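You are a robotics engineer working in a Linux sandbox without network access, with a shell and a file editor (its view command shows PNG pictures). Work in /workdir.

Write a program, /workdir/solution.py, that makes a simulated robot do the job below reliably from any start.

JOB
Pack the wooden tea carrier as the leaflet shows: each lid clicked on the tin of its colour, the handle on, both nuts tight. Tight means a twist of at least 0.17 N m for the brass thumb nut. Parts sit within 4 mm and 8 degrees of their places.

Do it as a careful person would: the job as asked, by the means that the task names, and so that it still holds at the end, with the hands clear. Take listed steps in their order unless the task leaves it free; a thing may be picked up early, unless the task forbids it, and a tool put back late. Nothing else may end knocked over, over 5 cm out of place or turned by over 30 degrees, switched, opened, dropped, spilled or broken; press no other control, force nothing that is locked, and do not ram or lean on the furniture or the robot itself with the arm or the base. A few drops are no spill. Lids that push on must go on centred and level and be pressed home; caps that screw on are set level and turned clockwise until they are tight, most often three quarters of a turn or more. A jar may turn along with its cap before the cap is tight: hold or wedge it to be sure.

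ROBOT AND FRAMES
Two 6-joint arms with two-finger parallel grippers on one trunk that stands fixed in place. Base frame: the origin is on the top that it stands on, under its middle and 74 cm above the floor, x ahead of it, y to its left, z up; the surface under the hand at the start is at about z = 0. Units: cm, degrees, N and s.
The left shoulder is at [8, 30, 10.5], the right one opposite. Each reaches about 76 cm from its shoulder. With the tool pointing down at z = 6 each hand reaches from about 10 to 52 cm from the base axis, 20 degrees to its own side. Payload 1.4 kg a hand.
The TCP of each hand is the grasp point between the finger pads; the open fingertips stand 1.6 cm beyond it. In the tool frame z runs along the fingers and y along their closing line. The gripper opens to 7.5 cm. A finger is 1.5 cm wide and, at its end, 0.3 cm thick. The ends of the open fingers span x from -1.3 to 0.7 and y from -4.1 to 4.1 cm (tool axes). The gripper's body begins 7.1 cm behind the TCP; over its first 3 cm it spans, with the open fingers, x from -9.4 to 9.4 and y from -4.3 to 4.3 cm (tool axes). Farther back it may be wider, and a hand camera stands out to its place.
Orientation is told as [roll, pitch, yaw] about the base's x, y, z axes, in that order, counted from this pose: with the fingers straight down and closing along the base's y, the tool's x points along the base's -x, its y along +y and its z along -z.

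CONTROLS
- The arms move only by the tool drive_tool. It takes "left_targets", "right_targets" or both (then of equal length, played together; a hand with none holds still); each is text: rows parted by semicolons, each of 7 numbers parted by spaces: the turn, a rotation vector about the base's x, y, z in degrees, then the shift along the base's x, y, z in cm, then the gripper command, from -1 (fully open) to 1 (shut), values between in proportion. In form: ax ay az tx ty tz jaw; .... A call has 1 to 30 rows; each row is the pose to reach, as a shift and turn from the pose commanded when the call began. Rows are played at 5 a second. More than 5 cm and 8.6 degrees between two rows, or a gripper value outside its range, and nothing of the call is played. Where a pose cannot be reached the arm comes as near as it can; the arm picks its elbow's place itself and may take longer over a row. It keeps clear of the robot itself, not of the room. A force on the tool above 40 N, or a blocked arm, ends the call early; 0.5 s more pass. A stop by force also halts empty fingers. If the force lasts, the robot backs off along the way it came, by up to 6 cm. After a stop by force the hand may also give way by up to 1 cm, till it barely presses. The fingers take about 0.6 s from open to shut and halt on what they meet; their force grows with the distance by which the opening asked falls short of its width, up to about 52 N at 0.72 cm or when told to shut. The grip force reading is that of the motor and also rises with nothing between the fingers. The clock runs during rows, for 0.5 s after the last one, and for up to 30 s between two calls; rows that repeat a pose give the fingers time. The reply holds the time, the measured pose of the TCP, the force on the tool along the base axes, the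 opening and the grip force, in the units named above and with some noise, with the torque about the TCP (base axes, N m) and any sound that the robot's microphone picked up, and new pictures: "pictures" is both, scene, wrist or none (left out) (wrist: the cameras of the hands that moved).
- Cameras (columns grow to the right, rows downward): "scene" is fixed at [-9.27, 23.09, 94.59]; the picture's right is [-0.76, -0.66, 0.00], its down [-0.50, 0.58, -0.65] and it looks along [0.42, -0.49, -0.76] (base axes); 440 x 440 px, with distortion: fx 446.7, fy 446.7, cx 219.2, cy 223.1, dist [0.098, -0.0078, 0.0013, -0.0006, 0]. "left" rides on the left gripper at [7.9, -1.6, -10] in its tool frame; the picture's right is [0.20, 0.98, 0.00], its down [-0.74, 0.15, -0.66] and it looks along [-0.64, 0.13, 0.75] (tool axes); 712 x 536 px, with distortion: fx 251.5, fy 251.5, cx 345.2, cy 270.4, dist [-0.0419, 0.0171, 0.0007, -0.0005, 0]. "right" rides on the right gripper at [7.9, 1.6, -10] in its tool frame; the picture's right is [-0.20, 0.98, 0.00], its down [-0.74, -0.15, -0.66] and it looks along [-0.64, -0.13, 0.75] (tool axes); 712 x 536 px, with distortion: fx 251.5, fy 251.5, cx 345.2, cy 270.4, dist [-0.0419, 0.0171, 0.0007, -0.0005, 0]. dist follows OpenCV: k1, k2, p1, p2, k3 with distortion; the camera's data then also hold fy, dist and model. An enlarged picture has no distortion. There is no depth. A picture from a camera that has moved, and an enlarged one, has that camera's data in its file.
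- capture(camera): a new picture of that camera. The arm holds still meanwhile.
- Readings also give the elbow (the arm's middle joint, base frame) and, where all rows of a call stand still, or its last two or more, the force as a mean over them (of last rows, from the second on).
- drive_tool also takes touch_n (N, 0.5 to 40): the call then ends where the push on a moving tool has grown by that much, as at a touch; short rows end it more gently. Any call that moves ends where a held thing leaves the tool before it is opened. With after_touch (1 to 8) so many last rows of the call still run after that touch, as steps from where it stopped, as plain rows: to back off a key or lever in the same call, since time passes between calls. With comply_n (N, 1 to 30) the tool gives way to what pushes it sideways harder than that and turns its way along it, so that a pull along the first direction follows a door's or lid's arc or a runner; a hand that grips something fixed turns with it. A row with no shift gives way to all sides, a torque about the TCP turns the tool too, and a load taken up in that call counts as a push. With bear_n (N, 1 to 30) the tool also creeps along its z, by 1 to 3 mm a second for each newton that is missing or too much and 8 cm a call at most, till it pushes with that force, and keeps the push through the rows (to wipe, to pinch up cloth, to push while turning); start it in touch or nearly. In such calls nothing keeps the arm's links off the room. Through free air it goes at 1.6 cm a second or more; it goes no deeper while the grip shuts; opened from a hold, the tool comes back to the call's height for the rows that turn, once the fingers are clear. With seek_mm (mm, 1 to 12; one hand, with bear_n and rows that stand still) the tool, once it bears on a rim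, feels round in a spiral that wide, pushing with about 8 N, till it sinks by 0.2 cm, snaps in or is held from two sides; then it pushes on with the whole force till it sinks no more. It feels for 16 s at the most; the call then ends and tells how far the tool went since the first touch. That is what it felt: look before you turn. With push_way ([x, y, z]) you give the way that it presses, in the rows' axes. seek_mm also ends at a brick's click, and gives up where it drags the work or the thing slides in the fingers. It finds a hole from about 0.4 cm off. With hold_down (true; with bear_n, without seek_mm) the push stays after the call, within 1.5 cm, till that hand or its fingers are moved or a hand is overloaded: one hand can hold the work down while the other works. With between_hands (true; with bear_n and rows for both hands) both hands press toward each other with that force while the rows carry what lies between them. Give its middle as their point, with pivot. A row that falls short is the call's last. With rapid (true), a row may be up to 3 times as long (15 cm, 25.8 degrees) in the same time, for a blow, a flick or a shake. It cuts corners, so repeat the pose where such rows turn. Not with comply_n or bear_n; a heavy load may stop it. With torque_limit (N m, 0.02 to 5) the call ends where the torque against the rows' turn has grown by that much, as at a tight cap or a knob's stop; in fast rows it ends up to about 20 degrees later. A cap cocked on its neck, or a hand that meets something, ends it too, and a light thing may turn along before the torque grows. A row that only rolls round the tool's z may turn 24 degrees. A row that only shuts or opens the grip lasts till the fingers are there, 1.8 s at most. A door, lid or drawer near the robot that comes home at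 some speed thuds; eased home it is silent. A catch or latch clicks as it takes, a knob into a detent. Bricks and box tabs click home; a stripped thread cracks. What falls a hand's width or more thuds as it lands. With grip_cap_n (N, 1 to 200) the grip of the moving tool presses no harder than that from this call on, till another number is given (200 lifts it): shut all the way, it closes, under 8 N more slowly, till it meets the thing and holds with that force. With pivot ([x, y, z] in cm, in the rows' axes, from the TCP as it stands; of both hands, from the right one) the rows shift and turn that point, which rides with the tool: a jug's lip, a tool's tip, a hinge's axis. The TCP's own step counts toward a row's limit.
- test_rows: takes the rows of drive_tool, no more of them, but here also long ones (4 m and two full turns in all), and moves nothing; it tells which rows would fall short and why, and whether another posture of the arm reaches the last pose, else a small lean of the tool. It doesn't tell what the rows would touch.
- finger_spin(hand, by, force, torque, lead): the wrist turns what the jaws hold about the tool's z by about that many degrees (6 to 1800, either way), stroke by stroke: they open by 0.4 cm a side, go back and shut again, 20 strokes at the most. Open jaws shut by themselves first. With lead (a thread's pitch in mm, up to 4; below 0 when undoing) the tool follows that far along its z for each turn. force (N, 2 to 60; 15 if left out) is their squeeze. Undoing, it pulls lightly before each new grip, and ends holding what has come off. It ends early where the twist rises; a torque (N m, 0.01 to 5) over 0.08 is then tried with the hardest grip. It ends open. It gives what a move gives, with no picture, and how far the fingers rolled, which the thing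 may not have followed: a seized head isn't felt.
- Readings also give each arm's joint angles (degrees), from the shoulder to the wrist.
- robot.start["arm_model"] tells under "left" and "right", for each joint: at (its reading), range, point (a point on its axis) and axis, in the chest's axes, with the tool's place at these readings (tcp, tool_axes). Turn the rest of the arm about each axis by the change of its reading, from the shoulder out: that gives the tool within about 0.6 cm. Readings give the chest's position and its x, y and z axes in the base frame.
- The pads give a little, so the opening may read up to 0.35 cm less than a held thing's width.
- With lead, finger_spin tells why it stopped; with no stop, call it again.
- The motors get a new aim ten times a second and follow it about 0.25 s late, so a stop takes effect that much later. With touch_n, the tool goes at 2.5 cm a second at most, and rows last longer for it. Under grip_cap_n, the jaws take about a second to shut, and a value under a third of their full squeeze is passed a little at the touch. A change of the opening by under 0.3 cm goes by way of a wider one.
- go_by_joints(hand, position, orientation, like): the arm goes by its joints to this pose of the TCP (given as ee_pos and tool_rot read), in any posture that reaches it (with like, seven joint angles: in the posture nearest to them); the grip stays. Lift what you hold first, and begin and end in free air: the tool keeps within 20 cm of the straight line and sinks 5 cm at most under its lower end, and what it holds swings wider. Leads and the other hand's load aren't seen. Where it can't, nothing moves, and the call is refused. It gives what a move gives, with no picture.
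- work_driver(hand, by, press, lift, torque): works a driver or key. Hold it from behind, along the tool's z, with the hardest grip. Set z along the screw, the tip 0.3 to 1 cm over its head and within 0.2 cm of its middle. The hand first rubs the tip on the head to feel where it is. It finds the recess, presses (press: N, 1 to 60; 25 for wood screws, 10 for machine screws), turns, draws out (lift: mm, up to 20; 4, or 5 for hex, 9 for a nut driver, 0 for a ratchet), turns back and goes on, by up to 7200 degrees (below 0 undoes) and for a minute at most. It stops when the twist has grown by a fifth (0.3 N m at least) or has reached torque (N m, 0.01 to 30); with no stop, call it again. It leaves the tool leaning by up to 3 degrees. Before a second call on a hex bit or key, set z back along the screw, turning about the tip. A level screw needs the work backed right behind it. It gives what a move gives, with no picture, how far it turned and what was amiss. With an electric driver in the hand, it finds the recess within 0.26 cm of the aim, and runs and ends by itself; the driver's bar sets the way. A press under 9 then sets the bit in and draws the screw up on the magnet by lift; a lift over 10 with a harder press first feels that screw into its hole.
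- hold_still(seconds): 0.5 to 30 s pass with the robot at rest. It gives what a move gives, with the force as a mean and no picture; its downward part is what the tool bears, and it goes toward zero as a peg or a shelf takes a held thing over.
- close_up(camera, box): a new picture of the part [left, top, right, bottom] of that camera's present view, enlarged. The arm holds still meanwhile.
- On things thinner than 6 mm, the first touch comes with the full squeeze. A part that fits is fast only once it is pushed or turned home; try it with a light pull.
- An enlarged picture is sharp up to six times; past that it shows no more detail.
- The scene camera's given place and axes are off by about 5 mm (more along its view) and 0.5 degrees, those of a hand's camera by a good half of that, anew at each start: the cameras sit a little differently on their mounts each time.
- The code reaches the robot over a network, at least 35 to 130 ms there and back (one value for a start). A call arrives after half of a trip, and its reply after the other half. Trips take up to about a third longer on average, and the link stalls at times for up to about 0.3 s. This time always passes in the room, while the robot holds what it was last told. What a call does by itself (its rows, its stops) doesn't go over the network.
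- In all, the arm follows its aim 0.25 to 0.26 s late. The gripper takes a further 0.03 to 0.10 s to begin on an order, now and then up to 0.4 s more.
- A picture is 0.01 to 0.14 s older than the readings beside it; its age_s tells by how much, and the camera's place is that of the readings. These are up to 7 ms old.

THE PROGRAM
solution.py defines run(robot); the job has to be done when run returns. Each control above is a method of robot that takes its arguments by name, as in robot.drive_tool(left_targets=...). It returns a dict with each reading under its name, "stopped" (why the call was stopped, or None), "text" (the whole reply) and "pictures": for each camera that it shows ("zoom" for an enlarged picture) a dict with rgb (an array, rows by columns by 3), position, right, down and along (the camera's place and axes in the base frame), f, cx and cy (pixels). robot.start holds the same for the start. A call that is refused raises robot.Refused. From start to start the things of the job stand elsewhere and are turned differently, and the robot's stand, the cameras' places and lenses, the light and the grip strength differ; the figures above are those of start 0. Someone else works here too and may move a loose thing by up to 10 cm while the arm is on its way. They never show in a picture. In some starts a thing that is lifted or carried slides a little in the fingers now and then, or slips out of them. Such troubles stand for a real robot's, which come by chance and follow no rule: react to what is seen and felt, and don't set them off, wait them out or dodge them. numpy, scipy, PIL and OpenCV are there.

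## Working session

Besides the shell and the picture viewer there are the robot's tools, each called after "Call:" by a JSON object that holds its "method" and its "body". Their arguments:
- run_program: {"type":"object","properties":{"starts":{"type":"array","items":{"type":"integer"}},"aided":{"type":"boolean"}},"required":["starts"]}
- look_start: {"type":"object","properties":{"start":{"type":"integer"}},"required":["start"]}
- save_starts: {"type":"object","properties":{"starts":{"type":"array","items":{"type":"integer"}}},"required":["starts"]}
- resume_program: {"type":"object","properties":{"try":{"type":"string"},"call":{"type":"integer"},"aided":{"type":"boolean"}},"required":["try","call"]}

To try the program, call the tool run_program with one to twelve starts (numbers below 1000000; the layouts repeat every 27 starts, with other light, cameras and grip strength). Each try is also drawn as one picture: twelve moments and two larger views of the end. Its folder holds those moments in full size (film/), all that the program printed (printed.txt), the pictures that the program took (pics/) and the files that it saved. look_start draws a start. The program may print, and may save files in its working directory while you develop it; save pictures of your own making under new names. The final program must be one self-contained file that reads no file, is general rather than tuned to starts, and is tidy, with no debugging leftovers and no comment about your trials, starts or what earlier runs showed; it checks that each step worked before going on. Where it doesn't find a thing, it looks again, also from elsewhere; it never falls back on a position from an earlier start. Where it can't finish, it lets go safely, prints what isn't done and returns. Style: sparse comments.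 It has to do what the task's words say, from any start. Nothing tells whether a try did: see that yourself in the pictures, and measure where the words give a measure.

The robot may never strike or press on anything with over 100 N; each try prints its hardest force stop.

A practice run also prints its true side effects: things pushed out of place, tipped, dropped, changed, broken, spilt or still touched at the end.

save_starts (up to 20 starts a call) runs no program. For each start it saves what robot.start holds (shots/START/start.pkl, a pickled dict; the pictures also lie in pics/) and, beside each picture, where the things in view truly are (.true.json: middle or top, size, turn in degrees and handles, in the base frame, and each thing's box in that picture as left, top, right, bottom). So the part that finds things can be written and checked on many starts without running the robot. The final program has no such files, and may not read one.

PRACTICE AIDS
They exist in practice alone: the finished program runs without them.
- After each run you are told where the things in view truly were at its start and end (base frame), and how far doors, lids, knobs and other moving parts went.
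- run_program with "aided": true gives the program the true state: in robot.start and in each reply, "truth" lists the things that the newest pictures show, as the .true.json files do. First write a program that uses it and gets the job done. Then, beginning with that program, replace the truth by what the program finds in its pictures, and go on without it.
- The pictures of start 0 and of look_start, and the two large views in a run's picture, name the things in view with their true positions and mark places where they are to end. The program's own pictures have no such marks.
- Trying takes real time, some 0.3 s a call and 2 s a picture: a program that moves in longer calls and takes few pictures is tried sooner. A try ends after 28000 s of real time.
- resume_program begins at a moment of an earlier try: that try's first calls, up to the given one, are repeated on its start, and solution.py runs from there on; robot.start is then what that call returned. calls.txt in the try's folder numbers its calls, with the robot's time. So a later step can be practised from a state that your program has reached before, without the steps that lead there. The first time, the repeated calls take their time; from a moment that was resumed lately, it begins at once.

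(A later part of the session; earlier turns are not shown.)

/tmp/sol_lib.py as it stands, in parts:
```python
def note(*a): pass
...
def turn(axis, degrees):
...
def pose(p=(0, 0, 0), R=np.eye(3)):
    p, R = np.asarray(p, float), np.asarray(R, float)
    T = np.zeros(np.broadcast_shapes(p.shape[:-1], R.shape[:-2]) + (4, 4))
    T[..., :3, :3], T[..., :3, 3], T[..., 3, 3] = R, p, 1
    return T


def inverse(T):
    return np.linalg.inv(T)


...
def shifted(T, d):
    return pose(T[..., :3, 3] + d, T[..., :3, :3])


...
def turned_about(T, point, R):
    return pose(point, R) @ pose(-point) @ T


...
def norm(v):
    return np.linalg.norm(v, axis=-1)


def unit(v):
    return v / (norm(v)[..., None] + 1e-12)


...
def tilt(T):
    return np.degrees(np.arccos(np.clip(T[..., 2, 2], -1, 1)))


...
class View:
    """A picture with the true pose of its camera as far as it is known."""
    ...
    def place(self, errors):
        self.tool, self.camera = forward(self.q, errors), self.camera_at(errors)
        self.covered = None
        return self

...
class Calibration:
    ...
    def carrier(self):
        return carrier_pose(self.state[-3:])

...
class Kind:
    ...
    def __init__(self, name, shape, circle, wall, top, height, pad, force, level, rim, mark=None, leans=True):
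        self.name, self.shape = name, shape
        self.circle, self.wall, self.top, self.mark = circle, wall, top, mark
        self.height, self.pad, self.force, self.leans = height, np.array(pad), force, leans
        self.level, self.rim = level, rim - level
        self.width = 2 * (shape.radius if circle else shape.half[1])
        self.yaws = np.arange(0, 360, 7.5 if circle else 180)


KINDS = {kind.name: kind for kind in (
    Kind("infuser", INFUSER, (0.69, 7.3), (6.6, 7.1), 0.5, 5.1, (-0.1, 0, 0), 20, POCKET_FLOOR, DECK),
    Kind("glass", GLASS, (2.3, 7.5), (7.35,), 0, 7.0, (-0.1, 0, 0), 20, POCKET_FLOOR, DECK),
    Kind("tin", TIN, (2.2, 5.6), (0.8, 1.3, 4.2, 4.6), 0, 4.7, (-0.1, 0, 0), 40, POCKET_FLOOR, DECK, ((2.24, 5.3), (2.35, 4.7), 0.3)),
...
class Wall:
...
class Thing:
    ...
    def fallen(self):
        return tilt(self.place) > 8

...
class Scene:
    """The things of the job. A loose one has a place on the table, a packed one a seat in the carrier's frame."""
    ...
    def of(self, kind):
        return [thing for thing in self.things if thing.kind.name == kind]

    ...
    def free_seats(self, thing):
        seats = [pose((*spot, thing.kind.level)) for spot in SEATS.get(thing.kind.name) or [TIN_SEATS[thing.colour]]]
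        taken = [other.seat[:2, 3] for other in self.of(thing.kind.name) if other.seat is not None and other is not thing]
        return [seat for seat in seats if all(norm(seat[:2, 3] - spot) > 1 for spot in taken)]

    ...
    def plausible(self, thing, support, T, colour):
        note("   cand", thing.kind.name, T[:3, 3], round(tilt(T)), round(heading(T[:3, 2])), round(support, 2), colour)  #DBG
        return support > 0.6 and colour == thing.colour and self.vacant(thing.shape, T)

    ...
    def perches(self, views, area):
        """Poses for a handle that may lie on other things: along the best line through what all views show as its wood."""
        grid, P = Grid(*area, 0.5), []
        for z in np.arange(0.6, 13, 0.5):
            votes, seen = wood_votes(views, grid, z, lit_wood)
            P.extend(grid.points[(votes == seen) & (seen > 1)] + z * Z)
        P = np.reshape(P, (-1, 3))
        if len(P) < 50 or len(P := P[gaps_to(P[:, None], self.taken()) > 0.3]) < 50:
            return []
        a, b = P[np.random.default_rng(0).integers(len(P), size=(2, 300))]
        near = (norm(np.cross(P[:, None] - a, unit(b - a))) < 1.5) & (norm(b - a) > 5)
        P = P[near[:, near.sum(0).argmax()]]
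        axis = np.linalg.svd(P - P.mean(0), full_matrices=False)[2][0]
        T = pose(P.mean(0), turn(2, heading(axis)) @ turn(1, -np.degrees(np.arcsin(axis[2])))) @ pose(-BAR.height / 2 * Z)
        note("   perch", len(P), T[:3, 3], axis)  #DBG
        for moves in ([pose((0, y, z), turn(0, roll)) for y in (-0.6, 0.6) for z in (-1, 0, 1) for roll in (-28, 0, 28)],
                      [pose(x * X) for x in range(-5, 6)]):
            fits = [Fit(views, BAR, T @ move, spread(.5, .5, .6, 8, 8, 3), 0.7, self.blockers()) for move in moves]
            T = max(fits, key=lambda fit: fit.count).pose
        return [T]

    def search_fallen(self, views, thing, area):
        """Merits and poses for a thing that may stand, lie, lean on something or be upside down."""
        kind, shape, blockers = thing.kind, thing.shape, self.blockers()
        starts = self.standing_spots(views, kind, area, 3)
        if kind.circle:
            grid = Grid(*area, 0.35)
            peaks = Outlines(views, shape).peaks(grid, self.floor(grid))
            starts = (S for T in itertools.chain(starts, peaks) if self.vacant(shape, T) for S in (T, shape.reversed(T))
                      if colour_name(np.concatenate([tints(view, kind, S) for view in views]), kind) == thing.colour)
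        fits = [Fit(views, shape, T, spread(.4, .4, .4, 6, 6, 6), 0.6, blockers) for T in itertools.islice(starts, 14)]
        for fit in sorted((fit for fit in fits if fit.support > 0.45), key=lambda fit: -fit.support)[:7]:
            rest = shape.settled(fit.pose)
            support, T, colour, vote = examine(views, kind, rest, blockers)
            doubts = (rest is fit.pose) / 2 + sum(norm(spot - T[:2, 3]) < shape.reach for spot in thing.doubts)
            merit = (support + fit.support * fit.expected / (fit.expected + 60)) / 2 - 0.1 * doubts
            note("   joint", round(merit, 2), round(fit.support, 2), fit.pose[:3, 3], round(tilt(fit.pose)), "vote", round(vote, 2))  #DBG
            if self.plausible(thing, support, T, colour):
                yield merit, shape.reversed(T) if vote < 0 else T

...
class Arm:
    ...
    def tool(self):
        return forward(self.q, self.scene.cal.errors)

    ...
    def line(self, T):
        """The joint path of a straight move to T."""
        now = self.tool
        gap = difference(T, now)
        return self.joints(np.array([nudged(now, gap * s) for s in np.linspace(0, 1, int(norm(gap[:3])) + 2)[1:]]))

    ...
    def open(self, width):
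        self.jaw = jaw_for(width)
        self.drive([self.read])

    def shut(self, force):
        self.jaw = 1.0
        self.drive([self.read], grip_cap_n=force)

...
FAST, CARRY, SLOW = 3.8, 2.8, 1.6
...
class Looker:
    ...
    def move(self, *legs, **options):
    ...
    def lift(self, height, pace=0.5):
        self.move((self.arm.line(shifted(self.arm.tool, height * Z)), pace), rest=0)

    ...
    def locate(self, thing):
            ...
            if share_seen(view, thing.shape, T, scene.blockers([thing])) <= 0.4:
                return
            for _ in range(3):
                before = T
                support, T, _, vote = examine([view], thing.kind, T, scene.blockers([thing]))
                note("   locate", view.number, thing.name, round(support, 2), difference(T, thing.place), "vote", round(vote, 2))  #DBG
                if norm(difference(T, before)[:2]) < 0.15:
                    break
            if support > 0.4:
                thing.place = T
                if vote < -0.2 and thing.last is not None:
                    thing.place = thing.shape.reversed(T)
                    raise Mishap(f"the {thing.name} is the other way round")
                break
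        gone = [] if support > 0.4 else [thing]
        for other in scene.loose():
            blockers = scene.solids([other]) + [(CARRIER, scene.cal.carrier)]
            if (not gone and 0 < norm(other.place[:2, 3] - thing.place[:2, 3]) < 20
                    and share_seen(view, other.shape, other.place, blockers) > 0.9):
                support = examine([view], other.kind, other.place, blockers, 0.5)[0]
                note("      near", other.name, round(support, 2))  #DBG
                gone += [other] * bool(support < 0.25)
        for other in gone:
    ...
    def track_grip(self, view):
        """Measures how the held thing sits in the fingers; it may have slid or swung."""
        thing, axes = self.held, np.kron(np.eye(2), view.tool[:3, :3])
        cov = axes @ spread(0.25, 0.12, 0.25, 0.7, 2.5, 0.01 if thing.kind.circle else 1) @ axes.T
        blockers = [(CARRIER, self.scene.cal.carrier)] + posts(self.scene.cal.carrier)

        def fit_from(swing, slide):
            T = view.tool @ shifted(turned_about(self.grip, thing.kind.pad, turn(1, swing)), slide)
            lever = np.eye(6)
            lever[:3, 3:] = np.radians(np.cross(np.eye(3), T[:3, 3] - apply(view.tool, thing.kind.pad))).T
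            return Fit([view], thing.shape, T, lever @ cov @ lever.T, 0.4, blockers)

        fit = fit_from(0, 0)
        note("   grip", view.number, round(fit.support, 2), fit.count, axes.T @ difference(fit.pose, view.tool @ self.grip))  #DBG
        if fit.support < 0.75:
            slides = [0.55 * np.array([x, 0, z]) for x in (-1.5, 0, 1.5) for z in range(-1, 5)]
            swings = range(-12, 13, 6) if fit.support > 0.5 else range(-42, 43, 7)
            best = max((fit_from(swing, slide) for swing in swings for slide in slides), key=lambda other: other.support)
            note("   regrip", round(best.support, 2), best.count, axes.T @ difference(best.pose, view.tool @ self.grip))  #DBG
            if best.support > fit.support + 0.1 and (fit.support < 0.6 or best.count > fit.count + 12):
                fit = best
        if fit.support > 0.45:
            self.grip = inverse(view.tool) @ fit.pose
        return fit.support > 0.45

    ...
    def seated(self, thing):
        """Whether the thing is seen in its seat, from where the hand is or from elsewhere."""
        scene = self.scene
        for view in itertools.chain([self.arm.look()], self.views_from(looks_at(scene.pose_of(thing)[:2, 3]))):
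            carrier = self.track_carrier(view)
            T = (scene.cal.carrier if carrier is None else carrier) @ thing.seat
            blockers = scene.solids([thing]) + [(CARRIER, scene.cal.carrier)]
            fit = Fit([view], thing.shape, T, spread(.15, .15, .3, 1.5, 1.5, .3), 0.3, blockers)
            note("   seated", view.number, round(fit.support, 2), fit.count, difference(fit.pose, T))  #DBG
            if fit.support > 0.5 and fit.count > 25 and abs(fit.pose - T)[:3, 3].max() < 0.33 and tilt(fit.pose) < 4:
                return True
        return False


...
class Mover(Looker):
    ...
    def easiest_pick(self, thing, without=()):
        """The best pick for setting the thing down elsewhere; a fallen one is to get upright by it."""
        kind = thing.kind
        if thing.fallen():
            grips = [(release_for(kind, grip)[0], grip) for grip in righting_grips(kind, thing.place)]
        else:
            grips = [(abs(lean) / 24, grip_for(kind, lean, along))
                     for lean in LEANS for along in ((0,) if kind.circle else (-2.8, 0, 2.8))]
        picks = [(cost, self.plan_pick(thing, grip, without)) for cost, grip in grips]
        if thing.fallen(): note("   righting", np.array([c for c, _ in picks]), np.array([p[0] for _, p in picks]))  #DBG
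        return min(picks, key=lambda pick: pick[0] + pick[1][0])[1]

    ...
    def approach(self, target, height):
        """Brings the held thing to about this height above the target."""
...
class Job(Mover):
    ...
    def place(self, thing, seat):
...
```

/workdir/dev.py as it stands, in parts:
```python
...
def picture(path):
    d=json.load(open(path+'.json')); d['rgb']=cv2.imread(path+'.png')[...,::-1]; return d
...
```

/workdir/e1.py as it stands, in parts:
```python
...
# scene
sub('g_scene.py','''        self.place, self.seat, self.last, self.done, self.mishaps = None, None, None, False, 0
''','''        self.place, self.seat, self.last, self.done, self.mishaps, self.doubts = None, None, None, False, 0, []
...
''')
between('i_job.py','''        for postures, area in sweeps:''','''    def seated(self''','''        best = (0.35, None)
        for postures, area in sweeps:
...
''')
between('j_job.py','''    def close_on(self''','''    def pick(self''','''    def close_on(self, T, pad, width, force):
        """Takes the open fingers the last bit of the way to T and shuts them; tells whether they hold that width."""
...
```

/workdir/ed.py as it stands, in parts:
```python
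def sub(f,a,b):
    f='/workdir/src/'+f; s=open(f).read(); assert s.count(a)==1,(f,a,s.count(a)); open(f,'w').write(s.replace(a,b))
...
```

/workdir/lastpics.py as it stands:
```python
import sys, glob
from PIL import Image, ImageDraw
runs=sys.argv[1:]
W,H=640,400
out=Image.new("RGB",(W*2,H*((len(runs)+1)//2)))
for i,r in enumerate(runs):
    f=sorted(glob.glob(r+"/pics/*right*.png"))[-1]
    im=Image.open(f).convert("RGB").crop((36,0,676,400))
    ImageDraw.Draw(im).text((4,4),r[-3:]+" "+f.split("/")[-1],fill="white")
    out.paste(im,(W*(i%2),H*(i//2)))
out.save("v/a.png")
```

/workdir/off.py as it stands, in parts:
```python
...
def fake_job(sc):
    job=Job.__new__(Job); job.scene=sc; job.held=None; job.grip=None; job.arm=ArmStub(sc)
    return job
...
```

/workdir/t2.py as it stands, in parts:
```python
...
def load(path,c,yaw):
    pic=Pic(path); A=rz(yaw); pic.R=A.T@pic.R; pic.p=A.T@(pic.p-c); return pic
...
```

```bash
cd /workdir; python3 - <<'EOF'
from ed import sub
sub("g_scene.py","& (norm(b - a) > 5)","& (norm(b - a) > 5) & (abs(unit(b - a)[:, 2]) < 0.65)")
sub("g_scene.py",'''kind) == thing.colour)
        fits =''','''kind) == thing.colour)
        else:
            starts += self.perches(views, area)
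        fits =''')
sub("g_scene.py","return support > 0.6 and colour","return thing.kind.fits(support, 0.6) and colour")
sub("e_find.py",'''        self.yaws = np.arange(0, 360, 7.5 if circle else 180)
''','''        self.yaws = np.arange(0, 360, 7.5 if circle else 180)

    def fits(self, support, enough):
        """The handle's long edges fit anywhere along it, so its ends and holes have to fit too."""
        return support > (enough if self.circle else 0.68)
''')
sub("i_job.py",'''            if support > 0.4:
                thing.place = T''','''            if seen := thing.kind.fits(support, 0.4):
                thing.place = T''')
sub("i_job.py","gone = [] if support > 0.4 else [thing]","gone = [] if seen else [thing]")
sub("i_job.py",'''        if fit.support > 0.45:
            self.grip = inverse(view.tool) @ fit.pose
        return fit.support > 0.45''','''        if seen := thing.kind.fits(fit.support, 0.45):
            self.grip = inverse(view.tool) @ fit.pose
        return seen''')
sub("i_job.py",'''            if fit.support > 0.5 and fit.count > 25 and abs(fit.pose - T)[:3, 3].max() < 0.33 and tilt(fit.pose) < 4:
''','''            if (thing.kind.fits(fit.support, 0.5) and fit.count > 25
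                    and abs(fit.pose - T)[:3, 3].max() < 0.33 and tilt(fit.pose) < 4):
''')
sub("j_job.py",'''        if thing.fallen():
            grips =''','''        if thing.fallen() and kind.circle:
            grips =''')
EOF
cat > t66.py <<'EOF'
from off import *
import sol_lib
sol_lib.note=print
mount,fs,cal=pickle.load(open('/tmp/c294b.pkl','rb'))
def V(i,w=3.1): return View(picture(fs[i]),mount,w).place(cal.errors)
sc=Scene(); sc.cal=cal; sc.walls=[(Wall((50,0,0),(-.947,0,.32)),pose())]
for t in sc.things:
    if t.kind.name not in("handle","nut"): t.seat=sc.free_seats(t)[0]
c=cal.carrier[:2,3]; bar=sc.of("handle")[0]
r=list(sc.search_fallen([V(i) for i in (123,124,125)],bar,(c-18,c+18)))
print([m for m,T in r]); bar.place=max(r,key=lambda x:x[0])[1]
job=fake_job(sc); t0=time.time()
cost,T,path=job.easiest_pick(bar); print(cost,time.time()-t0, path if path is None else path[[0,-1]], None if T is None else inverse(bar.place)@T)
# the table-level case
bar.place=None; c=np.array([31.8,-69.])
r=list(sc.search_fallen([V(i,5.2) for i in (111,112)],bar,(c-18,c+18))); print([(m,T[:3,3]) for m,T in r])
EOF
python3 t66.py; grep -n "def eased" -A22 src/a_kin.py; grep -n "def tilt" -A3 src/a_kin.py
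```

```text
   perch 510 [ 23.787 -37.089   8.495] [-0.192  0.978  0.082]
   joint 0.78 0.88 [ 23.788 -36.952   8.145] 28 vote 0
   cand handle [ 23.787 -36.973   8.145] 28 2 0.87 None
[np.float64(0.7828587710161594)]
   righting [0.    0.    0.    0.25  0.25  0.25  0.5   0.5   0.5   0.75  0.75  0.75  1.    1.    1.    1.25  1.25  1.25  1.5   1.5   1.5   1.75  1.75  1.75  2.    2.    2.    0.333
 0.333 0.333 0.667 0.667 0.667] [   inf    inf    inf    inf    inf    inf    inf    inf    inf    inf    inf    inf    inf    inf 11.399    inf    inf 10.341    inf    inf  9.187    inf    inf  8.942
    inf    inf    inf    inf    inf    inf    inf    inf    inf]
9.187426053142616 0.9155533313751221 [[ -6.125   3.017 112.719  82.132 128.384  67.963]
 [-11.285  -8.815 106.12   86.566 129.747  61.583]] [[ 0.809 -0.    -0.588 -2.153]
 [-0.    -1.     0.    -0.   ]
 [-0.588 -0.    -0.809  1.926]
 [ 0.     0.     0.     1.   ]]
   perch 527 [ 30.789 -68.913   0.68 ] [-0.969  0.248  0.008]
   joint 0.9 0.95 [ 30.287 -68.98   -0.087] 2 vote 0
   cand handle [ 30.241 -68.972   0.   ] 0 0 0.95 None
   joint 0.89 0.93 [ 30.252 -68.964  -0.073] 2 vote 0
   cand handle [ 30.237 -68.97    0.   ] 0 0 0.96 None
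[(np.float64(0.8950989133838678), array([ 30.241, -68.972,   0.   ])), (np.float64(0.8871023264044213), array([ 30.237, -68.97 ,   0.   ]))]
158:def eased(T, errors):
159-    """The poses T, leaned outward as far as the wrist needs to reach them, and that lean."""
160-    lean = 0.0
161-    for _ in range(3):
162-        q = joints_for(T, errors)
163-        more = np.maximum(q[..., 3] - JOINT_HIGH[3] + 2 * JOINT_MARGIN, 0) / 1.25
164-        facing = turn(2, q[..., 0])
165-        T = pose(T[..., :3, 3], facing @ turn(1, -more) @ np.swapaxes(facing, -1, -2) @ T[..., :3, :3])
166-        lean = lean + more
167-    return T, lean
168-
169-
170-def hand_pose(p, yaw, lean=0.0):
171-    return pose(p, turn(2, yaw) @ turn(1, -np.asarray(lean, float)) @ DOWN)
172-
173-
174-# ---------------------------------------------------------------- the hand
175-
176-# Sections of a finger: z, least x, thickness beyond the closing face.
177-FINGER = np.array([[1.6, -0.45, 0.3], [0.8, -1.3, 0.45], [-1.2, -3.0, 0.9], [-3.2, -5.3, 1.95],
178-                   [-4.2, -6.9, 2.5], [-5.0, -9.4, 3.1], [-7.0, -9.4, 3.1]])
179-FINGER_FRONT = 0.7
180-FULL_OPENING = 7.5
78:def tilt(T):
79-    return np.degrees(np.arccos(np.clip(T[..., 2, 2], -1, 1)))
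80-
81-
```

```bash
cd /workdir; cat > exp11.py <<'EOF'
# practice only: lets go of the handle once over the packed carrier, to rehearse the recovery
_insert, _DROPPED = Job.insert, []


def insert(self, seat):
    if self.held.kind.name == "handle" and not _DROPPED:
        _DROPPED.append(1)
        rng = np.random.default_rng(int(abs(self.scene.cal.state[-1]) * 1000))
        self.approach(lambda: self.scene.cal.carrier @ seat, 4.0)
        shift = self.scene.cal.carrier[:3, :3] @ [rng.uniform(-3, 3), rng.choice([-1, 1]) * rng.uniform(1, 3), 0]
        T = turned_about(shifted(self.arm.tool, shift), self.arm.tool[:3, 3], turn(2, rng.uniform(-10, 10)))
        self.move((self.arm.line(T), SLOW))
        note("REHEARSAL drop", shift)
        self.arm.open(4.0)
        self.arm.shut(20)
        self.lift(0.1)
    return _insert(self, seat)


Job.insert = insert
EOF
python3 build.py exp11.py
```

```text
(no output)
```

Call:
{"method": "run_program", "body": {"starts": [294,287,271]}}

```text
start 294: the program ran to its end; ended at 1419 s after 824 calls; force stops 0; side effects: none; picture: runs/042_start294/film.png
truly, at the start (base frame, cm): wooden tea carrier middle [22.8, -35.0, 6.5], turned -90.0 degrees; tea glass middle [50.9, -9.5, 3.8], turned -153.0 degrees; tea glass middle [35.5, -27.4, 3.8], turned 165.0 degrees; tea glass middle [51.0, -34.1, 3.8], turned -21.0 degrees; tea glass middle [47.9, -26.4, 3.8], turned -11.0 degrees; tea glass middle [48.3, -49.9, 3.8], turned 101.0 degrees; tea glass middle [51.1, -42.2, 3.8], turned 74.0 degrees; red tin middle [6.5, -55.2, 2.9], turned -89.0 degrees; blue tin middle [23.7, -58.1, 2.9], turned 178.0 degrees; green tin middle [38.4, -59.1, 2.9], turned -132.0 degrees; yellow tin middle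 [11.7, -73.2, 2.9], turned -99.0 degrees; tea infuser middle [42.4, -43.7, 3.9], turned 56.0 degrees; wooden handle bar middle [31.4, -15.2, 0.7], turned -2.0 degrees; red lid middle [38.5, -35.6, 0.6], turned 35.0 degrees; blue lid middle [43.6, -71.1, 0.6], turned 71.0 degrees; green lid middle [27.8, -75.8, 0.6], turned -83.0 degrees
truly, at the end (base frame, cm): wooden tea carrier middle [22.8, -35.0, 6.5], turned -91.0 degrees; tea glass middle [27.0, -22.5, 4.6], turned 12.0 degrees; tea glass middle [18.8, -28.7, 4.6], turned -173.0 degrees; tea glass middle [18.9, -22.6, 4.6], turned -14.0 degrees; tea glass middle [18.7, -35.0, 4.6], turned 161.0 degrees; tea glass middle [26.8, -35.0, 4.6], turned -176.0 degrees; tea glass middle [26.9, -28.8, 4.6], turned -144.0 degrees; red tin middle [18.7, -41.1, 3.7], turned -54.0 degrees; blue tin middle [26.7, -41.3, 3.7], turned -35.0 degrees; green tin middle [18.5, -47.4, 3.7], turned -129.0 degrees; yellow tin middle [26.8, -47.4, 3.7], turned -122.0 degrees; tea infuser middle [22.8, -31.8, 4.7], turned 71.0 degrees; wooden handle bar middle [22.8, -35.1, 11.4], turned -91.0 degrees; red lid middle [18.7, -41.1, 6.4], turned 42.0 degrees; blue lid middle [26.7, -41.3, 6.4], turned 4.0 degrees; green lid middle [18.5, -47.4, 6.4], turned -1.0 degrees
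the blue tin slipped out
the handle slipped out
a nut is tight at 0.43 N m
a nut is tight at 0.40 N m
the carrier is packed
calls 825 shots 160 cpu 123

start 287: the program ran to its end; ended at 1449 s after 840 calls; force stops 0; side effects: none; picture: runs/042_start287/film.png
truly, at the start (base frame, cm): wooden tea carrier middle [29.0, -30.5, 6.5], turned -90.0 degrees; tea glass middle [57.5, -33.7, 3.8], turned -90.0 degrees; tea glass middle [53.5, -20.8, 3.8], turned 7.0 degrees; tea glass middle [31.3, -51.9, 3.8], turned 27.0 degrees; tea glass middle [38.4, -4.6, 3.8], turned 3.0 degrees; tea glass middle [47.4, -29.8, 3.8], turned 117.0 degrees; tea glass middle [56.9, -56.4, 3.8], turned -86.0 degrees; red tin middle [42.2, -40.6, 2.9], turned 163.0 degrees; blue tin middle [30.8, -69.1, 2.9], turned 109.0 degrees; green tin middle [49.5, -45.9, 2.9], turned 100.0 degrees; yellow tin middle [23.4, -69.3, 2.9], turned 94.0 degrees; tea infuser middle [56.0, -40.3, 3.9], turned 75.0 degrees; wooden handle bar middle [29.5, -10.7, 0.7], turned 4.0 degrees; red lid middle [39.7, -72.0, 0.6], turned -121.0 degrees; blue lid middle [44.8, -54.6, 0.6], turned 27.0 degrees; green lid middle [23.3, -56.6, 0.6], turned 87.0 degrees
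truly, at the end (base frame, cm): wooden tea carrier middle [29.4, -30.4, 6.5], turned -91.0 degrees; tea glass middle [33.6, -24.2, 4.6], turned -150.0 degrees; tea glass middle [33.4, -30.4, 4.6], turned -23.0 degrees; tea glass middle [25.3, -30.5, 4.6], turned 81.0 degrees; tea glass middle [25.3, -24.3, 4.6], turned 10.0 degrees; tea glass middle [25.3, -18.1, 4.6], turned -63.0 degrees; tea glass middle [33.5, -18.1, 4.6], turned 42.0 degrees; red tin middle [25.3, -36.6, 3.7], turned -85.0 degrees; blue tin middle [33.4, -36.6, 3.7], turned -129.0 degrees; green tin middle [25.3, -42.8, 3.7], turned 108.0 degrees; yellow tin middle [33.4, -42.8, 3.7], turned 140.0 degrees; tea infuser middle [29.4, -27.4, 4.7], turned 173.0 degrees; wooden handle bar middle [29.4, -30.5, 11.4], turned 89.0 degrees; red lid middle [25.3, -36.6, 6.4], turned -99.0 degrees; blue lid middle [33.4, -36.6, 6.4], turned 110.0 degrees; green lid middle [25.3, -42.8, 6.4], turned 44.0 degrees
the glass isn't where it was
the handle slipped out
a nut is tight at 0.40 N m
a nut is tight at 0.39 N m
the carrier is packed
calls 841 shots 173 cpu 116

start 271: the program ran to its end; ended at 1377 s after 782 calls; force stops 0; side effects: none; picture: runs/042_start271/film.png
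truly, at the start (base frame, cm): wooden tea carrier middle [23.9, -30.5, 6.5], turned -96.0 degrees; tea glass middle [38.1, -4.3, 3.8], turned -114.0 degrees; tea glass middle [41.4, -22.3, 3.8], turned -61.0 degrees; tea glass middle [48.9, -18.2, 3.8], turned 0.0 degrees; tea glass middle [52.7, -35.4, 3.8], turned 115.0 degrees; tea glass middle [39.3, -32.4, 3.8], turned -13.0 degrees; tea glass middle [48.7, -26.8, 3.8], turned -87.0 degrees; red tin middle [45.4, -67.8, 2.9], turned -84.0 degrees; blue tin middle [5.3, -46.9, 2.9], turned -114.0 degrees; green tin middle [36.7, -69.9, 2.9], turned 96.0 degrees; yellow tin middle [43.5, -54.1, 2.9], turned -85.0 degrees; tea infuser middle [52.2, -55.1, 3.9], turned -21.0 degrees; wooden handle bar middle [33.5, -10.0, 0.7], turned 0.0 degrees; red lid middle [34.5, -52.1, 0.6], turned -78.0 degrees; blue lid middle [58.1, -62.5, 0.6], turned -49.0 degrees; green lid middle [15.0, -67.3, 0.6], turned 128.0 degrees
truly, at the end (base frame, cm): wooden tea carrier middle [23.7, -30.7, 6.5], turned -97.0 degrees; tea glass middle [21.0, -17.9, 4.6], turned -53.0 degrees; tea glass middle [20.5, -24.0, 4.6], turned -60.0 degrees; tea glass middle [28.4, -25.0, 4.6], turned -171.0 degrees; tea glass middle [29.3, -18.8, 4.6], turned 71.0 degrees; tea glass middle [19.6, -30.1, 4.6], turned -5.0 degrees; tea glass middle [27.8, -31.2, 4.6], turned -64.0 degrees; red tin middle [18.9, -36.4, 3.7], turned 15.0 degrees; blue tin middle [27.1, -37.2, 3.7], turned 90.0 degrees; green tin middle [18.2, -42.6, 3.7], turned -58.0 degrees; yellow tin middle [26.5, -43.5, 3.7], turned -151.0 degrees; tea infuser middle [24.0, -27.7, 4.7], turned 78.0 degrees; wooden handle bar middle [23.7, -30.6, 11.4], turned -97.0 degrees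; red lid middle [18.9, -36.4, 6.4], turned -100.0 degrees; blue lid middle [27.1, -37.2, 6.4], turned 95.0 degrees; green lid middle [18.2, -42.6, 6.4], turned 106.0 degrees
the handle slipped out
a nut is tight at 0.39 N m
a nut is tight at 0.37 N m
the carrier is packed
calls 783 shots 157 cpu 114
```

```bash
cd /workdir; ls -la --time-style=full-iso runs/042_*/printed.txt runs/040_*/printed.txt | awk '{print $7,$9}'; ls -d runs/04*; for r in 294 287 271; do echo == $r; awk '/REHEARSAL/{h=1} /fetch nut/{h=0} h' runs/042_start$r/notes.txt | grep -E "REHEARSAL|MISHAP|perch|joint|pick|locate|grip |shut|seated|inserted|set down" | cut -c1-150; done
```

```text
16:03:36.954425690 runs/040_start290/printed.txt
16:02:25.046428920 runs/040_start291/printed.txt
16:04:01.370424594 runs/040_start292/printed.txt
16:04:15.594423955 runs/040_start293/printed.txt
16:00:21.634434462 runs/040_start294/printed.txt
16:06:54.118416836 runs/040_start295/printed.txt
16:01:42.054430850 runs/040_start296/printed.txt
16:01:21.494431774 runs/040_start311/printed.txt
16:02:25.234428911 runs/040_start314/printed.txt
17:16:14.520742317 runs/042_start271/printed.txt
17:18:59.654222581 runs/042_start287/printed.txt
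17:18:23.326405694 runs/042_start294/printed.txt
runs/040_start290
runs/040_start291
runs/040_start292
runs/040_start293
runs/040_start294
runs/040_start295
runs/040_start296
runs/040_start311
runs/040_start314
runs/042_start271
runs/042_start287
runs/042_start294
== 294
== 287
REHEARSAL drop [2.57 0.43 0.  ]
MISHAP the handle slipped out
   perch 699 [ 30.57 -30.86   9.11] [ 0.03  1.   -0.03]
   joint 0.79 0.88 [ 30.9  -30.75   8.36] 11 vote 0
pick handle [ 30.93 -30.75] cost 1.17 q [ -8. -15. 122.  63.  76. -96.] [ -8. -14. 107.  77.  76. -96.]
   locate #127 handle 0.91 [-0.02 -0.03  0.   -0.    0.   -0.01] vote 0
   locate #128 handle 0.89 [-0.01  0.06  0.   -0.   -0.    0.12] vote 0
   shut 2.31 40.7 [-0.01 -0.04  0.09 -0.1  -0.43  0.25]
set down 0 [0. 0. 0.] 200 0.04
   grip #129 0.89 75 [ 0.02  0.01 -0.02 -0.13 -0.03 -0.59]
   grip #130 0.96 80 [ 0.02  0.01 -0.04 -0.06  0.11  0.02]
fetch handle picks [0.03] puts [0.32] 0 0.02
pick handle [ 19.52 -54.49] cost 0.03 q [-59.  10. 118.  52.  90. -27.] [-59.   6.  89.  85.  90. -27.]
   locate #131 handle 1.0 [0.06 0.03 0.   0.   0.   0.08] vote 0
   locate #132 handle 0.93 [-0.02 -0.06  0.    0.    0.   -0.2 ] vote 0
   shut 2.31 41.1 [-0.04 -0.02  0.06  0.2  -0.01  0.14]
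   grip #133 0.92 58 [ 0.06  0.11  0.08 -0.03  2.38 -0.82]
   grip #134 0.92 58 [ 0.    0.01 -0.02 -0.05  0.03  0.01]
   grip #135 0.84 47 [-0.05 -0.04  0.05  0.01 -1.42  0.17]
   inserted [-0.1   0.09  0.16] 1.4
   seated #136 0.9 78 [ 0.    0.08 -0.15  0.24  0.15 -0.44]
== 271
REHEARSAL drop [2.4  2.75 0.  ]
MISHAP the handle slipped out
   perch 702 [ 25.24 -28.84   8.36] [0.2  0.98 0.07]
   joint 0.83 0.92 [ 25.75 -27.8    8.34] 21 vote 0
pick handle [ 25.75 -27.8 ] cost 2.61 q [  6. -39. 139.  59.  93. 106.] [  5. -36. 123.  72.  93. 106.]
   locate #116 handle 0.99 [-0.02 -0.06  0.   -0.   -0.   -0.19] vote 0
   locate #117 handle 0.97 [-0.01 -0.01  0.   -0.    0.    0.17] vote 0
   shut 2.3 42.0 [ 0.    0.03 -0.09  0.3   0.02 -0.15]
set down 0 [0. 0. 0.] 200 0.07
   grip #118 0.85 50 [ 0.15  0.06 -0.06  0.06  1.45  0.34]
   grip #119 0.93 54 [-0.04 -0.    0.   -0.06 -0.3  -0.09]
fetch handle picks [0.07] puts [0.57] 0 0.05
pick handle [ 19.59 -54.49] cost 0.07 q [-58.   9. 119.  52.  90. -43.] [-58.   5.  89.  85.  90. -42.]
   locate #120 handle 0.99 [-0.08 -0.08  0.    0.    0.   -0.25] vote 0
   locate #121 handle 1.0 [ 0.03 -0.03  0.    0.    0.   -0.  ] vote 0
   shut 2.3 40.5 [ 0.05 -0.07  0.02  0.16  0.12 -0.01]
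   grip #122 0.98 59 [-0.04  0.05  0.02 -0.04  0.44 -0.13]
   grip #123 0.9 54 [ 0.01  0.01 -0.03 -0.04  0.16  0.02]
   grip #124 0.92 44 [ 0.01  0.   -0.02  0.    0.26  0.14]
   inserted [-0.03  0.06  0.01] 0.4
   seated #125 0.94 78 [-0.07  0.09 -0.02 -0.77 -0.03  0.06]
```

```bash
cd /workdir; awk '/fetch handle/{h=1} /fetch nut/{h=0} h' runs/042_start294/notes.txt | grep -E "REHEARSAL|MISHAP|perch|joint|pick|locate|grip |shut|seated|inserted|set down|>>" | cut -c1-170 | head -40; grep -n "MISHAP" runs/042_start294/notes.txt; python3 lastpics.py runs/040_start29[0-356] runs/040_start31* runs/042_*
```

```text
fetch handle picks [0.62] puts [1.21] 0 0.62
pick handle [ 26.81 -67.69] cost 0.62 q [-60.  41.  72.  68.  91. -46.] [-59.  24.  65.  86.  91. -46.]
   locate #114 handle 1.0 [-0.04 -0.03  0.    0.    0.    0.26] vote 0
   locate #115 handle 0.98 [-0.07 -0.06  0.    0.    0.   -0.11] vote 0
   shut 2.33 40.9 [ 0.02 -0.07 -0.1   0.36  0.29 -0.12]
   >> call 535 drive_tool t 757.6 [22.16, -63.77, 14.72] [-1.6, 3.4, -1.8] | stopped in row 12 (right hand): the held thing left the tool; the commanded pose is now the m
MISHAP the handle slipped out
   perch 691 [ 24.32 -63.09   0.74] [-1.    0.07  0.  ]
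   joint 0.94 0.96 [ 24.23 -63.1   -0.06] 1 vote 0
   joint 0.93 0.95 [ 24.22 -63.1   -0.06] 1 vote 0
fetch handle picks [0.41] puts [1.21] 0 0.41
pick handle [ 24.18 -63.11] cost 0.41 q [-59.  29.  92.  60.  91. -58.] [-59.  23.  67.  86.  91. -57.]
   locate #119 handle 1.0 [-0.   -0.05  0.    0.    0.   -0.05] vote 0
   locate #120 handle 0.99 [0.06 0.06 0.   0.   0.   0.16] vote 0
   shut 2.32 40.6 [-0.05  0.06 -0.06  0.03 -0.01 -0.  ]
   grip #121 0.97 56 [-0.05  0.01 -0.01 -0.05 -0.04  0.05]
   grip #122 0.9 52 [ 0.03  0.01 -0.04 -0.04  0.36  0.06]
   grip #123 0.95 42 [-0.04 -0.    0.01 -0.01 -0.32 -0.04]
   inserted [ 0.03 -0.12  0.09] 0.2
   seated #124 0.87 132 [-0.06 -0.04 -0.16 -0.47 -0.28  0.03]
588:MISHAP the blue tin slipped out
871:MISHAP the handle slipped out
```

View /workdir/v/a.png

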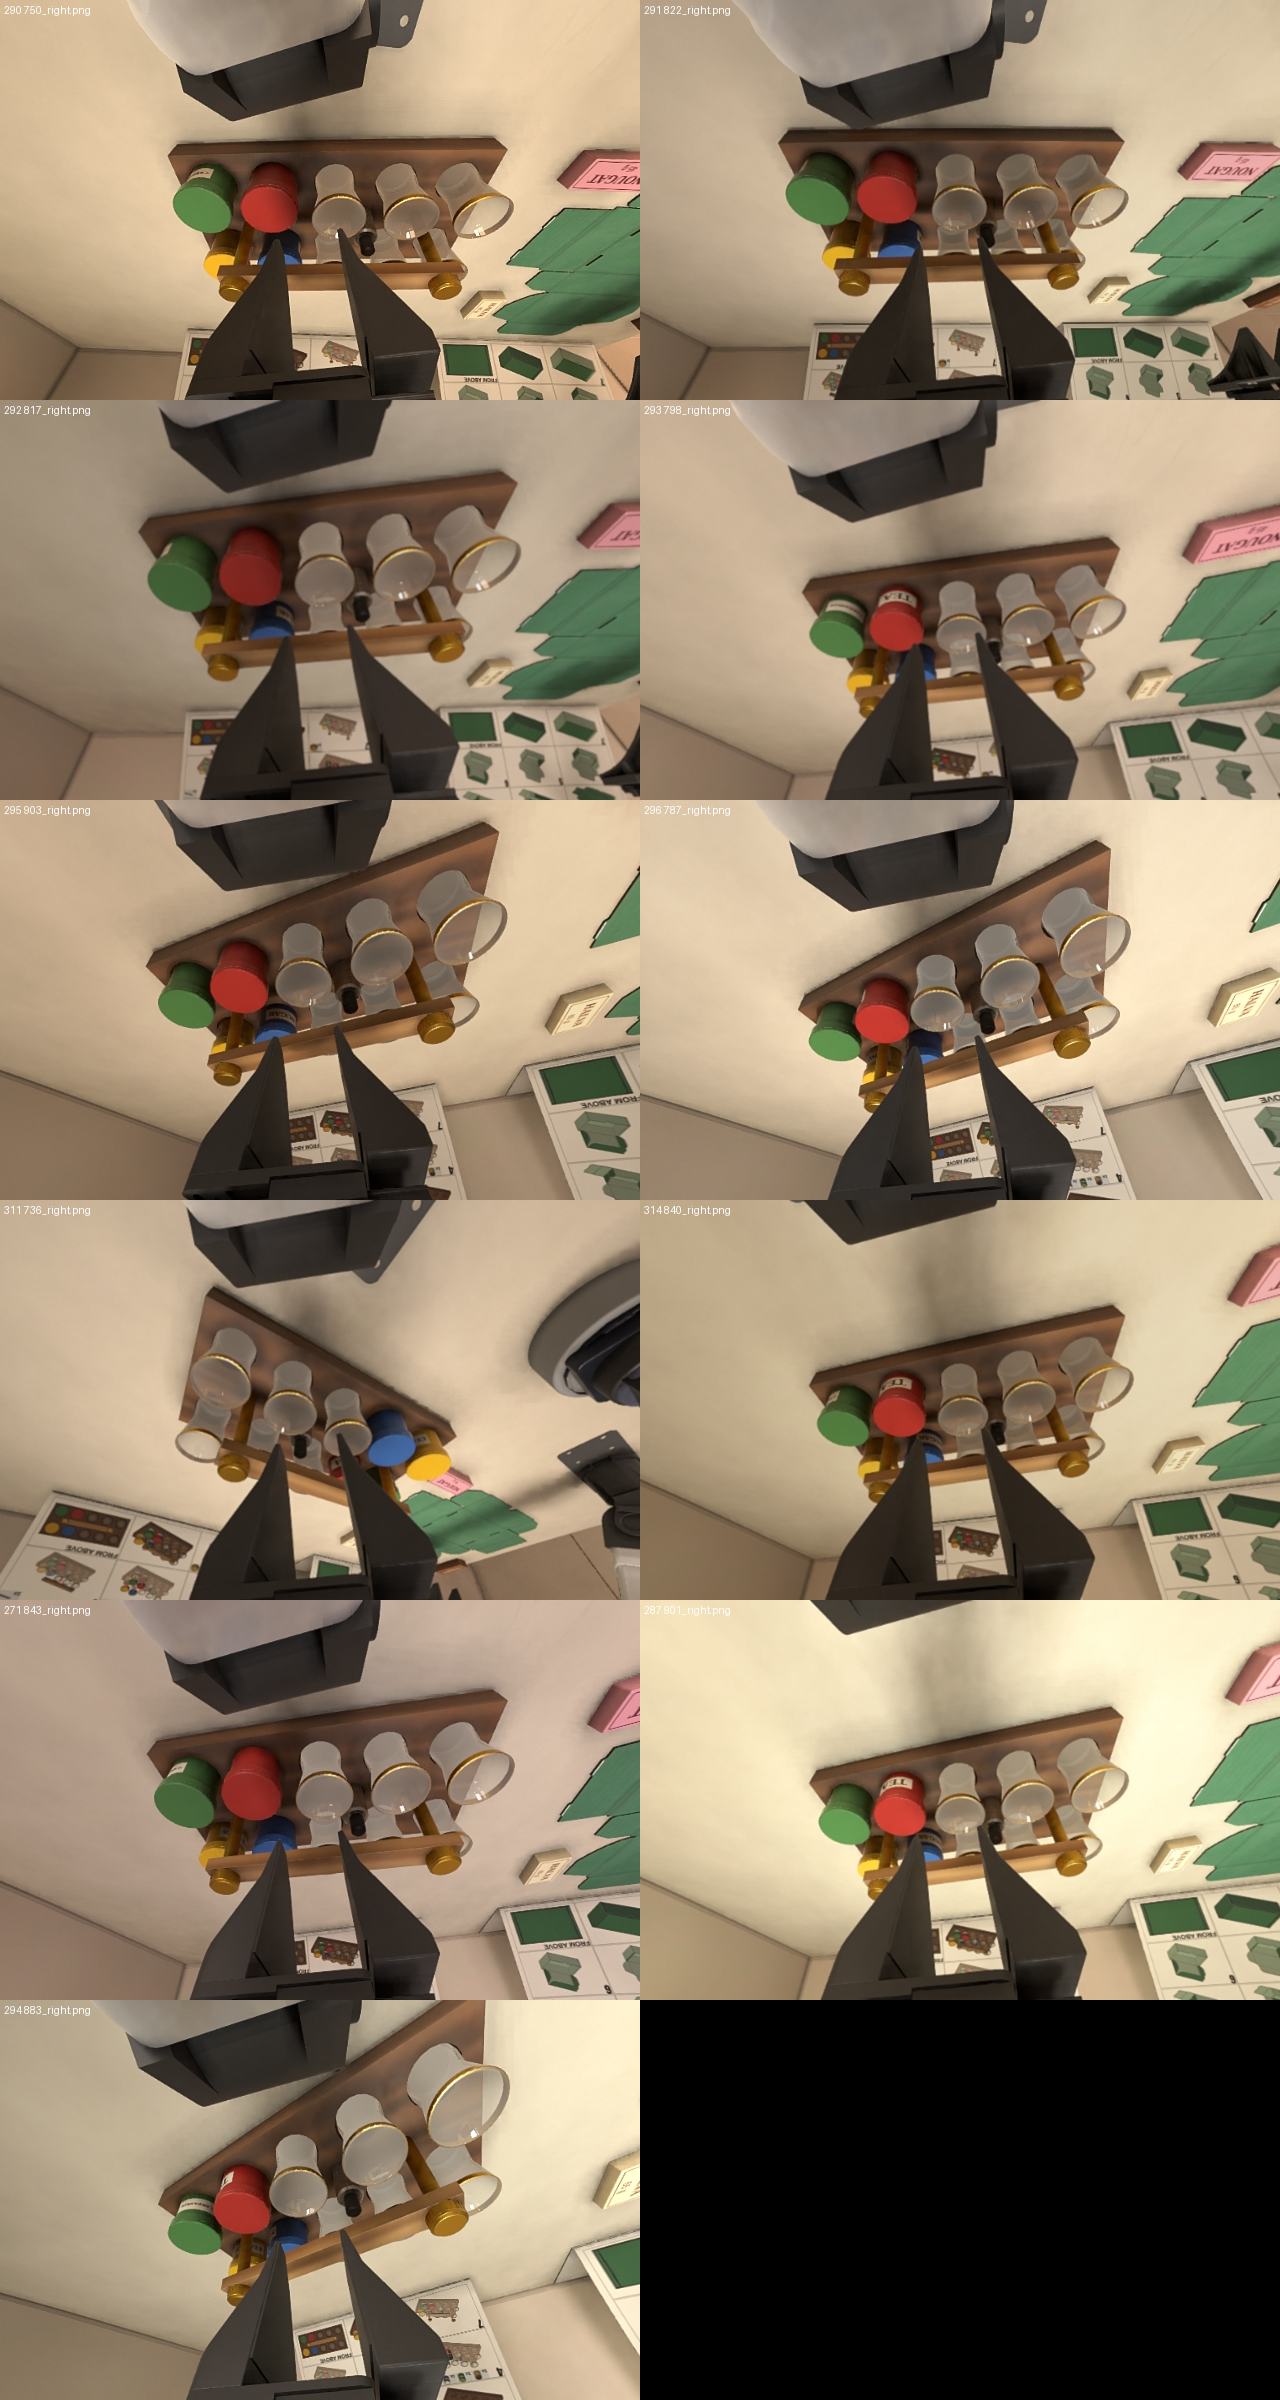

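```bash
cd /workdir; python3 build.py final; cp solution.py final_v3.py; rm -rf src_v5; cp -r src src_v5; wc -l solution.py; grep -nE "note\(|checkpoint|DBG|pickle|open\(\"" solution.py | head; diff final_v2.py final_v3.py | grep -c '^[<>]'
```

```text
unused: [] []
2128 solution.py
63
```

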